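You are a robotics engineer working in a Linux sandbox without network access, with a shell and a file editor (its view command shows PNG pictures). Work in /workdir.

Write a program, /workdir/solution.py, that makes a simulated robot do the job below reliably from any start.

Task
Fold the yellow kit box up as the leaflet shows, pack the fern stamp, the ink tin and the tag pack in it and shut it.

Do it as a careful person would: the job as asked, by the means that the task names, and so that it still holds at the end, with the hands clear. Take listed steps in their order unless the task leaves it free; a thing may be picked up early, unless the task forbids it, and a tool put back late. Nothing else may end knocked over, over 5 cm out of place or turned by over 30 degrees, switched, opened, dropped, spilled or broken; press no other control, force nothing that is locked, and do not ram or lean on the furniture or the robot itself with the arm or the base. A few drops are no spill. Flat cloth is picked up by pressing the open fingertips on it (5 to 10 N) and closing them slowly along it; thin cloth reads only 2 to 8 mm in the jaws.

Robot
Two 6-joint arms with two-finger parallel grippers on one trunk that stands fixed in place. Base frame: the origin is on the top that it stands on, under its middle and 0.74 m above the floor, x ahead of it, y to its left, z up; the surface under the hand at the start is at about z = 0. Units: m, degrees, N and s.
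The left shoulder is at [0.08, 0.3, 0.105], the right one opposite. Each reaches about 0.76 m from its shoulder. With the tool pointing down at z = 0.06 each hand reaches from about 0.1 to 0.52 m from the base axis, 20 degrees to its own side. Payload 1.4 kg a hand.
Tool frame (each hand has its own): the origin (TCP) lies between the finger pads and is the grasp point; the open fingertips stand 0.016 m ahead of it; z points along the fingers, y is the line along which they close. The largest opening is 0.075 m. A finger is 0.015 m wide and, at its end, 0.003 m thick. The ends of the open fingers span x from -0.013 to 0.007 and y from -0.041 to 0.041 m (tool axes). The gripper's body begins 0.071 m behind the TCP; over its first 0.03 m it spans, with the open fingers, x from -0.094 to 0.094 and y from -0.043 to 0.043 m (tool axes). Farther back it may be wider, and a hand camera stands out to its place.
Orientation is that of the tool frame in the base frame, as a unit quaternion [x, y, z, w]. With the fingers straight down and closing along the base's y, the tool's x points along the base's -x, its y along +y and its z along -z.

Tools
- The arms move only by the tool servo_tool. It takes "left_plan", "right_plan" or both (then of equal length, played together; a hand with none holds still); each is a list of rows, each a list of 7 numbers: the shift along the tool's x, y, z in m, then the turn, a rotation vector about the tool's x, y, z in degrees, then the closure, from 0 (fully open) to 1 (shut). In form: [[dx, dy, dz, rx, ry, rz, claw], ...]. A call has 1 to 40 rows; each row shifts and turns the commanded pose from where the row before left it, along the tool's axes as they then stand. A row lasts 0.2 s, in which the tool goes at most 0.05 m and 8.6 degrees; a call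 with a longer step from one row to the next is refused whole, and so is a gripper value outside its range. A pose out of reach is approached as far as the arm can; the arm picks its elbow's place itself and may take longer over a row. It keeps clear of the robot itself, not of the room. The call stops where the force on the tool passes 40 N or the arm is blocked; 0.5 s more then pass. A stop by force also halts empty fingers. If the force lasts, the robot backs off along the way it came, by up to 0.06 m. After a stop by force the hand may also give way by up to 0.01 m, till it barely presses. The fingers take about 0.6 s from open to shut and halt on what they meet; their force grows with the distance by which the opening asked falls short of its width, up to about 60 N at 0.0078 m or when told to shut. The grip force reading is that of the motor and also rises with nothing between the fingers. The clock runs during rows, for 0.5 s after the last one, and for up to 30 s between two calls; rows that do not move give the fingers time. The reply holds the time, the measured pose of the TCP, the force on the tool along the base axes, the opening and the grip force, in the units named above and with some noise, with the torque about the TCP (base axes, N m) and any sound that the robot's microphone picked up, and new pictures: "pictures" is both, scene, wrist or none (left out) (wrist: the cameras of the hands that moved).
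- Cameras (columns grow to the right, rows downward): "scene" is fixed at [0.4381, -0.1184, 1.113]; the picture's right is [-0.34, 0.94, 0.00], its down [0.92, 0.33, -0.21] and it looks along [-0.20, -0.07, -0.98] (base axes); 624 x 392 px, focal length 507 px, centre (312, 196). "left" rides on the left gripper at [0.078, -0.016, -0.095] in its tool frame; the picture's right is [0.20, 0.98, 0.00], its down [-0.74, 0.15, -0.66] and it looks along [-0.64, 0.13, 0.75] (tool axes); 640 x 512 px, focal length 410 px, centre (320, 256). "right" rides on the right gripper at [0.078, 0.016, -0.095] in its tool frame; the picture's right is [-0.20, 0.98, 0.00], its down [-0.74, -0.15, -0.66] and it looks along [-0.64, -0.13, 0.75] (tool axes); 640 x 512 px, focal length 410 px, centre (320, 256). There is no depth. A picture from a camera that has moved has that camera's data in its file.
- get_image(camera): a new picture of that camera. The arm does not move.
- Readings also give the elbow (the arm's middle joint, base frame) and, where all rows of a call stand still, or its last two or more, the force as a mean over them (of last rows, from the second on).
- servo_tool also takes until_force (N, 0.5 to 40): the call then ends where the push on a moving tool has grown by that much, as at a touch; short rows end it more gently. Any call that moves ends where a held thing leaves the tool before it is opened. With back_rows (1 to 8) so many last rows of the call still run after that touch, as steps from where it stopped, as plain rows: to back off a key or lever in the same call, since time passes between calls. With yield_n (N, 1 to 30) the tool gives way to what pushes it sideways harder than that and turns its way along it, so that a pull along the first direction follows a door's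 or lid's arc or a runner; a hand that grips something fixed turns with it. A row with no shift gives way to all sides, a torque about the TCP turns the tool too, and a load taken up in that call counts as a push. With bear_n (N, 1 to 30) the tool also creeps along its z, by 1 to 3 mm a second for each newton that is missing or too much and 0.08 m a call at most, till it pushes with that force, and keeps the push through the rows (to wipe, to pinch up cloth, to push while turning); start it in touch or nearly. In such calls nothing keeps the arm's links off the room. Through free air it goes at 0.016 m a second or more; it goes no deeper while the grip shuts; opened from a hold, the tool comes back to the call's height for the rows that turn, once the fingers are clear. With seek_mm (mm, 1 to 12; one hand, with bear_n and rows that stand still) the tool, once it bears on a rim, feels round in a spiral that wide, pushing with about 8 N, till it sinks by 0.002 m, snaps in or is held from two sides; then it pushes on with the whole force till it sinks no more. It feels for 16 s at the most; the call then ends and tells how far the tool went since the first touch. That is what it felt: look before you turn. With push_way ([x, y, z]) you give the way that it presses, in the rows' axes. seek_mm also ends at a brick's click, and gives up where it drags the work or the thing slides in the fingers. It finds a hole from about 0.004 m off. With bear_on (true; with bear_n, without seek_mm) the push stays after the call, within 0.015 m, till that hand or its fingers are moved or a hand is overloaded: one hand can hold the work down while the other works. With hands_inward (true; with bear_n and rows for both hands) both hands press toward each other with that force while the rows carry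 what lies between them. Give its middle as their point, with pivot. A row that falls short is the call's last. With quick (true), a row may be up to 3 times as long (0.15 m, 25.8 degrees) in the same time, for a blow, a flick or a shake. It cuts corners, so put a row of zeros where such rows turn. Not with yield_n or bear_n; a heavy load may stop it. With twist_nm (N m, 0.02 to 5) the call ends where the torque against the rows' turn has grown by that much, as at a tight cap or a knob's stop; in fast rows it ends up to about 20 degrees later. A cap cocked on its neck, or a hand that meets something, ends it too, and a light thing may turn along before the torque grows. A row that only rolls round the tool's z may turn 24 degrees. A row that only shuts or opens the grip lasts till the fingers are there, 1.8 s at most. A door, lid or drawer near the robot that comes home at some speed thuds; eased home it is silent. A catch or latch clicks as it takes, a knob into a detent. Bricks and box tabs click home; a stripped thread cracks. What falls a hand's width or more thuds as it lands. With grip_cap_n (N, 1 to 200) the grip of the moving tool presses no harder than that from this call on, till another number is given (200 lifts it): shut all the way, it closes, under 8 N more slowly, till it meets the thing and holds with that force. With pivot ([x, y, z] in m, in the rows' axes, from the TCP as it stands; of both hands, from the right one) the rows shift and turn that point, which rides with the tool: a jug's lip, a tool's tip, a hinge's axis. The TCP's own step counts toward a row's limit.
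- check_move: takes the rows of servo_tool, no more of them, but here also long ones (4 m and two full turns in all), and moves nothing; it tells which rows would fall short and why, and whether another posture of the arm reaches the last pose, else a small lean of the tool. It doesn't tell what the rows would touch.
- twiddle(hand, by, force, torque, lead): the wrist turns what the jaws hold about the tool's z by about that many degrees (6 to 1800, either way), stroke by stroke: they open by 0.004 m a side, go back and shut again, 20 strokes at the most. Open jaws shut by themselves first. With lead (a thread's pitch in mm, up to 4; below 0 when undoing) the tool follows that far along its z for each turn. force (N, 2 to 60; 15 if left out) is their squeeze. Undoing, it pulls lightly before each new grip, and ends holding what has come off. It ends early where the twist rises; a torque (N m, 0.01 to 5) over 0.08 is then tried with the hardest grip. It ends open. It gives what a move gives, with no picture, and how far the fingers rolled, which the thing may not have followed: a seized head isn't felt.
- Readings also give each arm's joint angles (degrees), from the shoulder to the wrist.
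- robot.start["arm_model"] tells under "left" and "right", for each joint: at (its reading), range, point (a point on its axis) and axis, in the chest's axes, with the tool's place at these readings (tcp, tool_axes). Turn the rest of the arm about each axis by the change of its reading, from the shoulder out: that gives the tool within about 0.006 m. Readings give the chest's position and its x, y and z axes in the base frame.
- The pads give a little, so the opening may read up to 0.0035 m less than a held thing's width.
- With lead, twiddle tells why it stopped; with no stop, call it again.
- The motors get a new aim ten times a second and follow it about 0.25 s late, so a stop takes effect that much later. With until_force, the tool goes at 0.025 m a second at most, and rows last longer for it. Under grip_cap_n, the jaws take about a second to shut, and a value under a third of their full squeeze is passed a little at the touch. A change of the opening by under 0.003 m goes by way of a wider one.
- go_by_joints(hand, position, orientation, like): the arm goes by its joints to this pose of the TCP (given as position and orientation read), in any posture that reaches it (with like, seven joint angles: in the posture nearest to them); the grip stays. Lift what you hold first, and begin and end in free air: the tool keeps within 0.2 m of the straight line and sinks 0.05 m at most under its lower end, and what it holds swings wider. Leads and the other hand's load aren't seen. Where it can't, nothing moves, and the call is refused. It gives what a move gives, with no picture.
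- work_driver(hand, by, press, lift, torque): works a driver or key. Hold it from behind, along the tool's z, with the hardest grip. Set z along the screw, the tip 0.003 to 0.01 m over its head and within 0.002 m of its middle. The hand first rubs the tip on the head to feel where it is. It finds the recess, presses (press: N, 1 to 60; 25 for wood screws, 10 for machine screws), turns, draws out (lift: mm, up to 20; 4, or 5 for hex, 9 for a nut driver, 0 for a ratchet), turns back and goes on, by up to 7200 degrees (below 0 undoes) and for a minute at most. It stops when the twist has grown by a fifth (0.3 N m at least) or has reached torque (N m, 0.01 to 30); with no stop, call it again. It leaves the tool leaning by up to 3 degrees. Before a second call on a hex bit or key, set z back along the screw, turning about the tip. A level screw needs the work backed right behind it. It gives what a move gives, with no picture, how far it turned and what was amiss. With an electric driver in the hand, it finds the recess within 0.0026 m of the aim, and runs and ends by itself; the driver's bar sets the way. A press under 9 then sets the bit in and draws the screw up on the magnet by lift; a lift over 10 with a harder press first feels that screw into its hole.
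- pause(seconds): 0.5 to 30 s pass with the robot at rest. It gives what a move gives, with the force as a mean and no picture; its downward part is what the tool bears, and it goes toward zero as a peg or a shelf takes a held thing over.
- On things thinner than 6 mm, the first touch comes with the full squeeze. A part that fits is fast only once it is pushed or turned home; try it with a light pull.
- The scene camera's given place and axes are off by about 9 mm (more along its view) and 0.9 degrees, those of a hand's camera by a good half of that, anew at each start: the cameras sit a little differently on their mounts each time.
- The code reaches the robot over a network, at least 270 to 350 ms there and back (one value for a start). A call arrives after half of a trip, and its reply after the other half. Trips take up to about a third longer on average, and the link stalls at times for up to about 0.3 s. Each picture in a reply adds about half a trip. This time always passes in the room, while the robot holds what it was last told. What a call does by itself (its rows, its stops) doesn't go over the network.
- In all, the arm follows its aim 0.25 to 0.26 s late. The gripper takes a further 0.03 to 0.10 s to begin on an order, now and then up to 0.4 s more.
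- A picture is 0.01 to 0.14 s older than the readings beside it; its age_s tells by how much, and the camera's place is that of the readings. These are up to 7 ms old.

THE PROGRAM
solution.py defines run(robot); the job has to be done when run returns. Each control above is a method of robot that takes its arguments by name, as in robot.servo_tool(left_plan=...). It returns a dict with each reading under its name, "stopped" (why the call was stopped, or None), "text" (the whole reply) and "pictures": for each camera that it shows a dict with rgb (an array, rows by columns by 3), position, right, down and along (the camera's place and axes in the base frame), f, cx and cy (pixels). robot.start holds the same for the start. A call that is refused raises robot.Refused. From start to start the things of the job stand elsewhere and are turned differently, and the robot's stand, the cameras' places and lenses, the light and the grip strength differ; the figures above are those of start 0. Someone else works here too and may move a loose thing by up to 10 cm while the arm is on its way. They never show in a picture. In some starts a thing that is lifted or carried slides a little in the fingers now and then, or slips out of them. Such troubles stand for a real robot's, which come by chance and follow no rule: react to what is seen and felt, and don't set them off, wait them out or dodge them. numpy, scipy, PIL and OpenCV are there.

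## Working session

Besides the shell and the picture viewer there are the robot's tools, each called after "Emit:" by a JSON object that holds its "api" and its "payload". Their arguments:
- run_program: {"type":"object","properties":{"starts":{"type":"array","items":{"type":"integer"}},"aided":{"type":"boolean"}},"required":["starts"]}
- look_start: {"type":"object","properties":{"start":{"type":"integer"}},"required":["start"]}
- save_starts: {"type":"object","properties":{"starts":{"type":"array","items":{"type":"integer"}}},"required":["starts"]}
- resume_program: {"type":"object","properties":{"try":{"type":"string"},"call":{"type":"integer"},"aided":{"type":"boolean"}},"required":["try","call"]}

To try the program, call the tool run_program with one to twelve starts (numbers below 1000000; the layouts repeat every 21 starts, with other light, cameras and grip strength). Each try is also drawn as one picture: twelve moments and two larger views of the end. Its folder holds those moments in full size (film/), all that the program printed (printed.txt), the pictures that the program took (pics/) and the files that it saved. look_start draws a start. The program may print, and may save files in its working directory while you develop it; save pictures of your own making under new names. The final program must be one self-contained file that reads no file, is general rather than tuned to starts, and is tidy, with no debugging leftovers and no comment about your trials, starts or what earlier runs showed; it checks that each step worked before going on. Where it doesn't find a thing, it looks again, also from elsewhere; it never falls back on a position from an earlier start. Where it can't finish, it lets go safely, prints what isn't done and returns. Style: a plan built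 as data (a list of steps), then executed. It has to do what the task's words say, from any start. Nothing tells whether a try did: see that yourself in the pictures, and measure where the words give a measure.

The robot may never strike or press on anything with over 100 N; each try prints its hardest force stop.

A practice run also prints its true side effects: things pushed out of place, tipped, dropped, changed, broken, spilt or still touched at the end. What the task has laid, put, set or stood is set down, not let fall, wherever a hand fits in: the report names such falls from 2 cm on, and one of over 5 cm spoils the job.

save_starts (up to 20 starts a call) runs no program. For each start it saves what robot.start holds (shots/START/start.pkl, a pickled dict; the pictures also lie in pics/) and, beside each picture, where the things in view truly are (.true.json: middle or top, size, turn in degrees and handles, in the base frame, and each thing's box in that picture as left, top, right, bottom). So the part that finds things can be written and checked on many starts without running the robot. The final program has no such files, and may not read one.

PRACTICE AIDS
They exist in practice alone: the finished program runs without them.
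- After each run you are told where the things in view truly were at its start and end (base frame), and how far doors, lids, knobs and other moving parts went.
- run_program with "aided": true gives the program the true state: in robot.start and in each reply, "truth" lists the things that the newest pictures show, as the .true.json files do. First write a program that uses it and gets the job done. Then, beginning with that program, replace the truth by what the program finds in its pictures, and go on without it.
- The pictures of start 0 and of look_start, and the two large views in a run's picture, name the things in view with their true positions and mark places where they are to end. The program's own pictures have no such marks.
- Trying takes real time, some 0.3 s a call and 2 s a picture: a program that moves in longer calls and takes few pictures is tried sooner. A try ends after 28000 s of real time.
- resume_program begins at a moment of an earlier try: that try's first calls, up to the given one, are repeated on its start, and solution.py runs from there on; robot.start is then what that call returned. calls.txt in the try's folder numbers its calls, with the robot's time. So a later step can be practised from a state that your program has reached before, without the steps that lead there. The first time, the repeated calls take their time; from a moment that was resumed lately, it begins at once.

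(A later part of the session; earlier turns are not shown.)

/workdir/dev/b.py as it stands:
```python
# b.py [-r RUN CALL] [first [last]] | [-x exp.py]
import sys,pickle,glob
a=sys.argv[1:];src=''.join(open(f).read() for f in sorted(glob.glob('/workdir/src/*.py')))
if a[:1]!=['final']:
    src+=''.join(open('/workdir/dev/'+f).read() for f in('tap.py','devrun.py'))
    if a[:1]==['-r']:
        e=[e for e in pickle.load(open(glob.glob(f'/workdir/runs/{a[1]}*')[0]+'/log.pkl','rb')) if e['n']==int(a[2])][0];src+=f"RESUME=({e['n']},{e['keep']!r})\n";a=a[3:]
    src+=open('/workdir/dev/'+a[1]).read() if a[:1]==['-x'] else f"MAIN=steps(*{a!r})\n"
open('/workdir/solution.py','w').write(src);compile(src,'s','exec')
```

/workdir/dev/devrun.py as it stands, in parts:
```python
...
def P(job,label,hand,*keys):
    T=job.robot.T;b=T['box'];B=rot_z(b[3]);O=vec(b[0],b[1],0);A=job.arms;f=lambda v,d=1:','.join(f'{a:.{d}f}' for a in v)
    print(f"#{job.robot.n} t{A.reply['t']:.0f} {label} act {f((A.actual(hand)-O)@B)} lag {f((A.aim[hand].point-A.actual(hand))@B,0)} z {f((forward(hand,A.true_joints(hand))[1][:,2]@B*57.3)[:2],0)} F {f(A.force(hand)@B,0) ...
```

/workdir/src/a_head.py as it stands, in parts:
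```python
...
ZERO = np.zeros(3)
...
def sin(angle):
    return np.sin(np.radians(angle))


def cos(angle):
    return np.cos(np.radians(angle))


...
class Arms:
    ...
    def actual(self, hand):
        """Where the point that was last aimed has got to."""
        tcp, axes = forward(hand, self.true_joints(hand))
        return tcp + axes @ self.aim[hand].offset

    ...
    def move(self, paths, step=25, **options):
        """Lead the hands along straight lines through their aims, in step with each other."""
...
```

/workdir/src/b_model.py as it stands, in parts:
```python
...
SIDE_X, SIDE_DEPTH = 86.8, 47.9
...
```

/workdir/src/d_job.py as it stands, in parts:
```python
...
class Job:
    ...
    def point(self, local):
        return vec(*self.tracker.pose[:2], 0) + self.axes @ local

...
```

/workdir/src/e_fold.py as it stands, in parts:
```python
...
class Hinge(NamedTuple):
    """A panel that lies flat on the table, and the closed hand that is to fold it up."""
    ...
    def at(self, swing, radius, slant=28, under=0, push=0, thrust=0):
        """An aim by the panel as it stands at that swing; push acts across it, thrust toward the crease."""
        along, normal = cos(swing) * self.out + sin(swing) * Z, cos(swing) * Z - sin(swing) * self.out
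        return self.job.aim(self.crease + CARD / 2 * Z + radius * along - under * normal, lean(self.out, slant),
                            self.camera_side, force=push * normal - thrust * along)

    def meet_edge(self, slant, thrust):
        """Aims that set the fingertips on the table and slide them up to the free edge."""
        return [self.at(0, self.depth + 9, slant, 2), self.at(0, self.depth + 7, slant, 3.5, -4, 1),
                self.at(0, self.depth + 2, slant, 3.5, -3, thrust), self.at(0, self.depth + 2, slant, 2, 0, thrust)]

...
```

```bash
cd /workdir; cat > dev/e10.py <<'E'
def MAIN(job):
    job.robot.quiet=True;A=job.arms;h='right'
    H=Hinge(job,h,SIDE_X*X,X,SIDE_DEPTH,-Y);d=H.depth
    for s0,k,F in((-8,.5,5),(-2,0,5),(-8,0,3),(-8,0,8),(-18,0,5)):
        A.move({h:[H.at(0,d+9,s0,-25),H.at(0,d+9,s0,-9)]})
        A.move({h:H.meet_edge(s0,F)},step=8);P(job,f'== {s0,k,F}',h,'RS');o=''
        if job.robot.T['RS']>3:break
        for a in np.arange(4,30,1.5):
            A.move({h:H.at(a,d+2,s0-a*k,1,a/25,F)},step=8);p=(A.actual(h)-job.point(ZERO))@job.axes;r=job.robot.T['RS']
            o+=f' [{p[0]-48*cos(r)-SIDE_X:.1f},{p[2]-48*sin(r):.1f} {r:.1f}]'
            if p[0]<118:break
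        print(o);A.move({h:H.at(25,d+22,0)})
E
python3 dev/b.py -r 034_start15 32 -x e10.py
```

```text
(no output)
```

Emit:
{"api": "resume_program", "payload": {"try": "034_start15", "call": 32, "aided": true}}

```text
start 15: the program ran to its end; ended at 140 s after 58 calls; force stops 0; side effects: kit box is still touched; kit box right side is still touched; picture: runs/036_start15/film.png
truly, at the start (base frame, m): yellow kit box middle [0.24, -0.214, 0.002], turned 23.0 degrees; fern stamp middle [0.382, -0.492, 0.015], turned 89.0 degrees; yellow kit box inside top [0.239, -0.212, 0.003], turned 23.0 degrees; ink tin middle [0.294, -0.49, 0.015], turned 89.0 degrees; tag pack middle [0.206, -0.488, 0.015], turned 89.0 degrees; folded teal t-shirt middle [0.075, -0.675, 0.031], turned 91.0 degrees; orange t-shirt middle [0.325, -0.644, 0.032], its own corners (two of the hem, then the upper outer ends) [[0.293, -0.622, 0.001], [0.293, -0.642, 0.003], [0.341, -0.734, 0.001], [0.261, -0.582, 0.006]], the middle of its top edge [0.436, -0.61, 0.004], 21% lying open; folded teal t-shirt middle [0.065, -0.679, 0.01], turned 89.0 degrees; yellow t-shirt middle [0.3, 0.184, 0.032], its own corners (two of the hem, then the upper outer ends) [[0.332, 0.162, 0.001], [0.332, 0.182, 0.003], [0.284, 0.274, 0.001], [0.364, 0.122, 0.006]], the middle of its top edge [0.189, 0.15, 0.004], 21% lying open; goods board middle [0.294, -0.49, 0.003], turned 89.0 degrees; baren knob middle [0.205, -0.83, 0.017], turned -90.0 degrees; yellow kit box left front ear middle [0.178, -0.351, 0.002], turned to -0.0 degrees (shut 90.0, open 0.0); yellow kit box inner wall middle [0.3, -0.357, 0.002], turned to 0.0 degrees (shut 90.0, open 0.0); baren cover middle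 [0.175, -0.935, 0.011], turned 90.0 degrees; yellow kit box wall top middle [0.29, -0.332, 0.002], turned to -0.0 degrees (shut 90.0, open 0.0); yellow kit box right lid wing middle [0.255, 0.009, 0.002], turned to 0.0 degrees (shut 90.0, open 0.0)
truly, at the end (base frame, m): yellow kit box middle [0.235, -0.218, 0.002], turned 21.0 degrees; fern stamp middle [0.382, -0.492, 0.015], turned 89.0 degrees; yellow kit box inside top [0.234, -0.217, 0.003], turned 21.0 degrees; ink tin middle [0.294, -0.49, 0.015], turned 89.0 degrees; tag pack middle [0.206, -0.488, 0.015], turned 89.0 degrees; yellow kit box right side middle [0.338, -0.178, 0.005], turned to 7.2 degrees (shut 90.0, open 0.0); yellow kit box back wall middle [0.198, -0.125, 0.002], turned to 0.1 degrees (shut 90.0, open 0.0); yellow kit box left back ear middle [0.095, -0.166, 0.002], turned to 0.1 degrees (shut 90.0, open 0.0); yellow kit box left side middle [0.132, -0.259, 0.002], turned to 0.1 degrees (shut 90.0, open 0.0); yellow kit box right back ear middle [0.301, -0.085, 0.005], turned to 0.1 degrees (shut 90.0, open 0.0); yellow kit box right front ear middle [0.375, -0.273, 0.005], turned to -0.0 degrees (shut 90.0, open 0.0); yellow kit box lid middle [0.163, -0.036, 0.002], turned to -0.1 degrees (shut 90.0, open 0.0); yellow kit box front wall middle [0.272, -0.312, 0.002], turned to -0.0 degrees (shut 90.0, open 0.0); yellow kit box left front ear middle [0.169, -0.354, 0.002], turned to -0.0 degrees (shut 90.0, open 0.0); yellow kit box wall top middle [0.282, -0.338, 0.002], turned to -0.0 degrees (shut 90.0, open 0.0); yellow kit box right lid wing middle [0.255, 0.004, 0.002], turned to -0.0 degrees (shut 90.0, open 0.0)
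truly, parts that move: yellow kit box left front ear turns from 90 (shut) to 0 (open) degrees: -0 at the start, -0 to -0 on the way, -0 at the end; yellow kit box inner wall turns from 90 (shut) to 0 (open) degrees: 0 at the start, 0 to 0 on the way, -0 at the end; yellow kit box wall top turns from 90 (shut) to 0 (open) degrees: -0 at the start, -0 to -0 on the way, -0 at the end; yellow kit box right lid wing turns from 90 (shut) to 0 (open) degrees: 0 at the start, 0 to 0 on the way, -0 at the end; yellow kit box right side turns from 90 (shut) to 0 (open) degrees: 0 at the start, 0 to 22.3 on the way, 7.2 at the end; yellow kit box back wall turns from 90 (shut) to 0 (open) degrees: 0.1 at the start, 0.1 to 0.1 on the way, 0.1 at the end; yellow kit box left back ear turns from 90 (shut) to 0 (open) degrees: 0.1 at the start, 0.1 to 0.1 on the way, 0.1 at the end; yellow kit box left side turns from 90 (shut) to 0 (open) degrees: 0.1 at the start, 0.1 to 0.1 on the way, 0.1 at the end
```

```bash
cd /workdir; cat runs/036*/out.txt
```

```text
#34 t68 == (-8, 0.5, 5) act 134.5,2.4,-0.5 lag 2,-0,-0 z 8,0 F 3,-1,-1 w0.0 g40 box 240,-215,23 RS=0.1
 [0.3,-0.8 3.2] [0.3,-0.6 4.3] [0.4,-0.5 5.4] [0.2,-0.6 6.8] [0.2,-0.5 8.2] [0.0,-0.7 9.1] [-0.1,-0.3 10.4] [-0.3,0.3 10.4] [-30.3,2.9 0.0]
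#46 t84 == (-2, 0, 5) act 134.2,-0.1,-0.5 lag 3,2,-0 z 1,-0 F 4,-1,0 w0.0 g40 box 239,-215,23 RS=0.1
 [-0.9,-0.5 2.3] [-1.1,-0.5 3.9] [-1.1,-0.4 6.0] [-1.2,-0.4 6.6] [-1.2,-0.4 6.6] [-1.2,-0.3 7.5] [-1.6,-0.3 9.8] [-1.5,-0.4 10.4] [-1.6,-0.4 10.7] [-1.7,-0.4 11.6] [-30.1,13.6 0.0]
#60 t101 == (-8, 0, 3) act 135.3,2.4,-0.4 lag 2,3,-0 z 7,0 F 2,0,-1 w0.0 g40 box 239,-216,22 RS=0.3
 [-0.4,-0.5 3.0] [-0.3,0.0 4.1] [-0.9,0.3 4.9] [-0.8,0.7 5.3] [-15.4,5.1 0.9] [-19.0,5.7 0.9]
#69 t114 == (-8, 0, 8) act 133.7,2.7,-0.6 lag 4,2,0 z 7,0 F 5,-1,-1 w0.0 g40 box 239,-216,22 RS=1.2
 [-2.1,-1.6 4.0] [-2.2,-1.8 5.2] [-2.5,-1.6 6.5] [-2.7,-1.5 6.9] [-2.8,-1.5 8.2] [-3.5,-1.6 9.0] [-3.7,-1.5 9.1] [-3.8,-1.6 10.1] [-4.2,-1.6 12.4] [-5.1,-1.6 12.5] [-5.4,-1.6 14.2] [-5.6,-1.5 14.5] [-5.8,-1.4 15.5] [-6.5,-1.5 16.8] [-6.4,-1.5 18.5] [-6.7,-1.5 19.8] [-6.9,-1.4 20.9] [-7.3,-1.2 22.3]
#90 t140 == (-18, 0, 5) act 137.1,5.4,0.7 lag 4,2,-1 z 17,1 F 3,-0,0 w0.0 g40 box 235,-218,21 RS=7.2
== @90 end t=139.7
```

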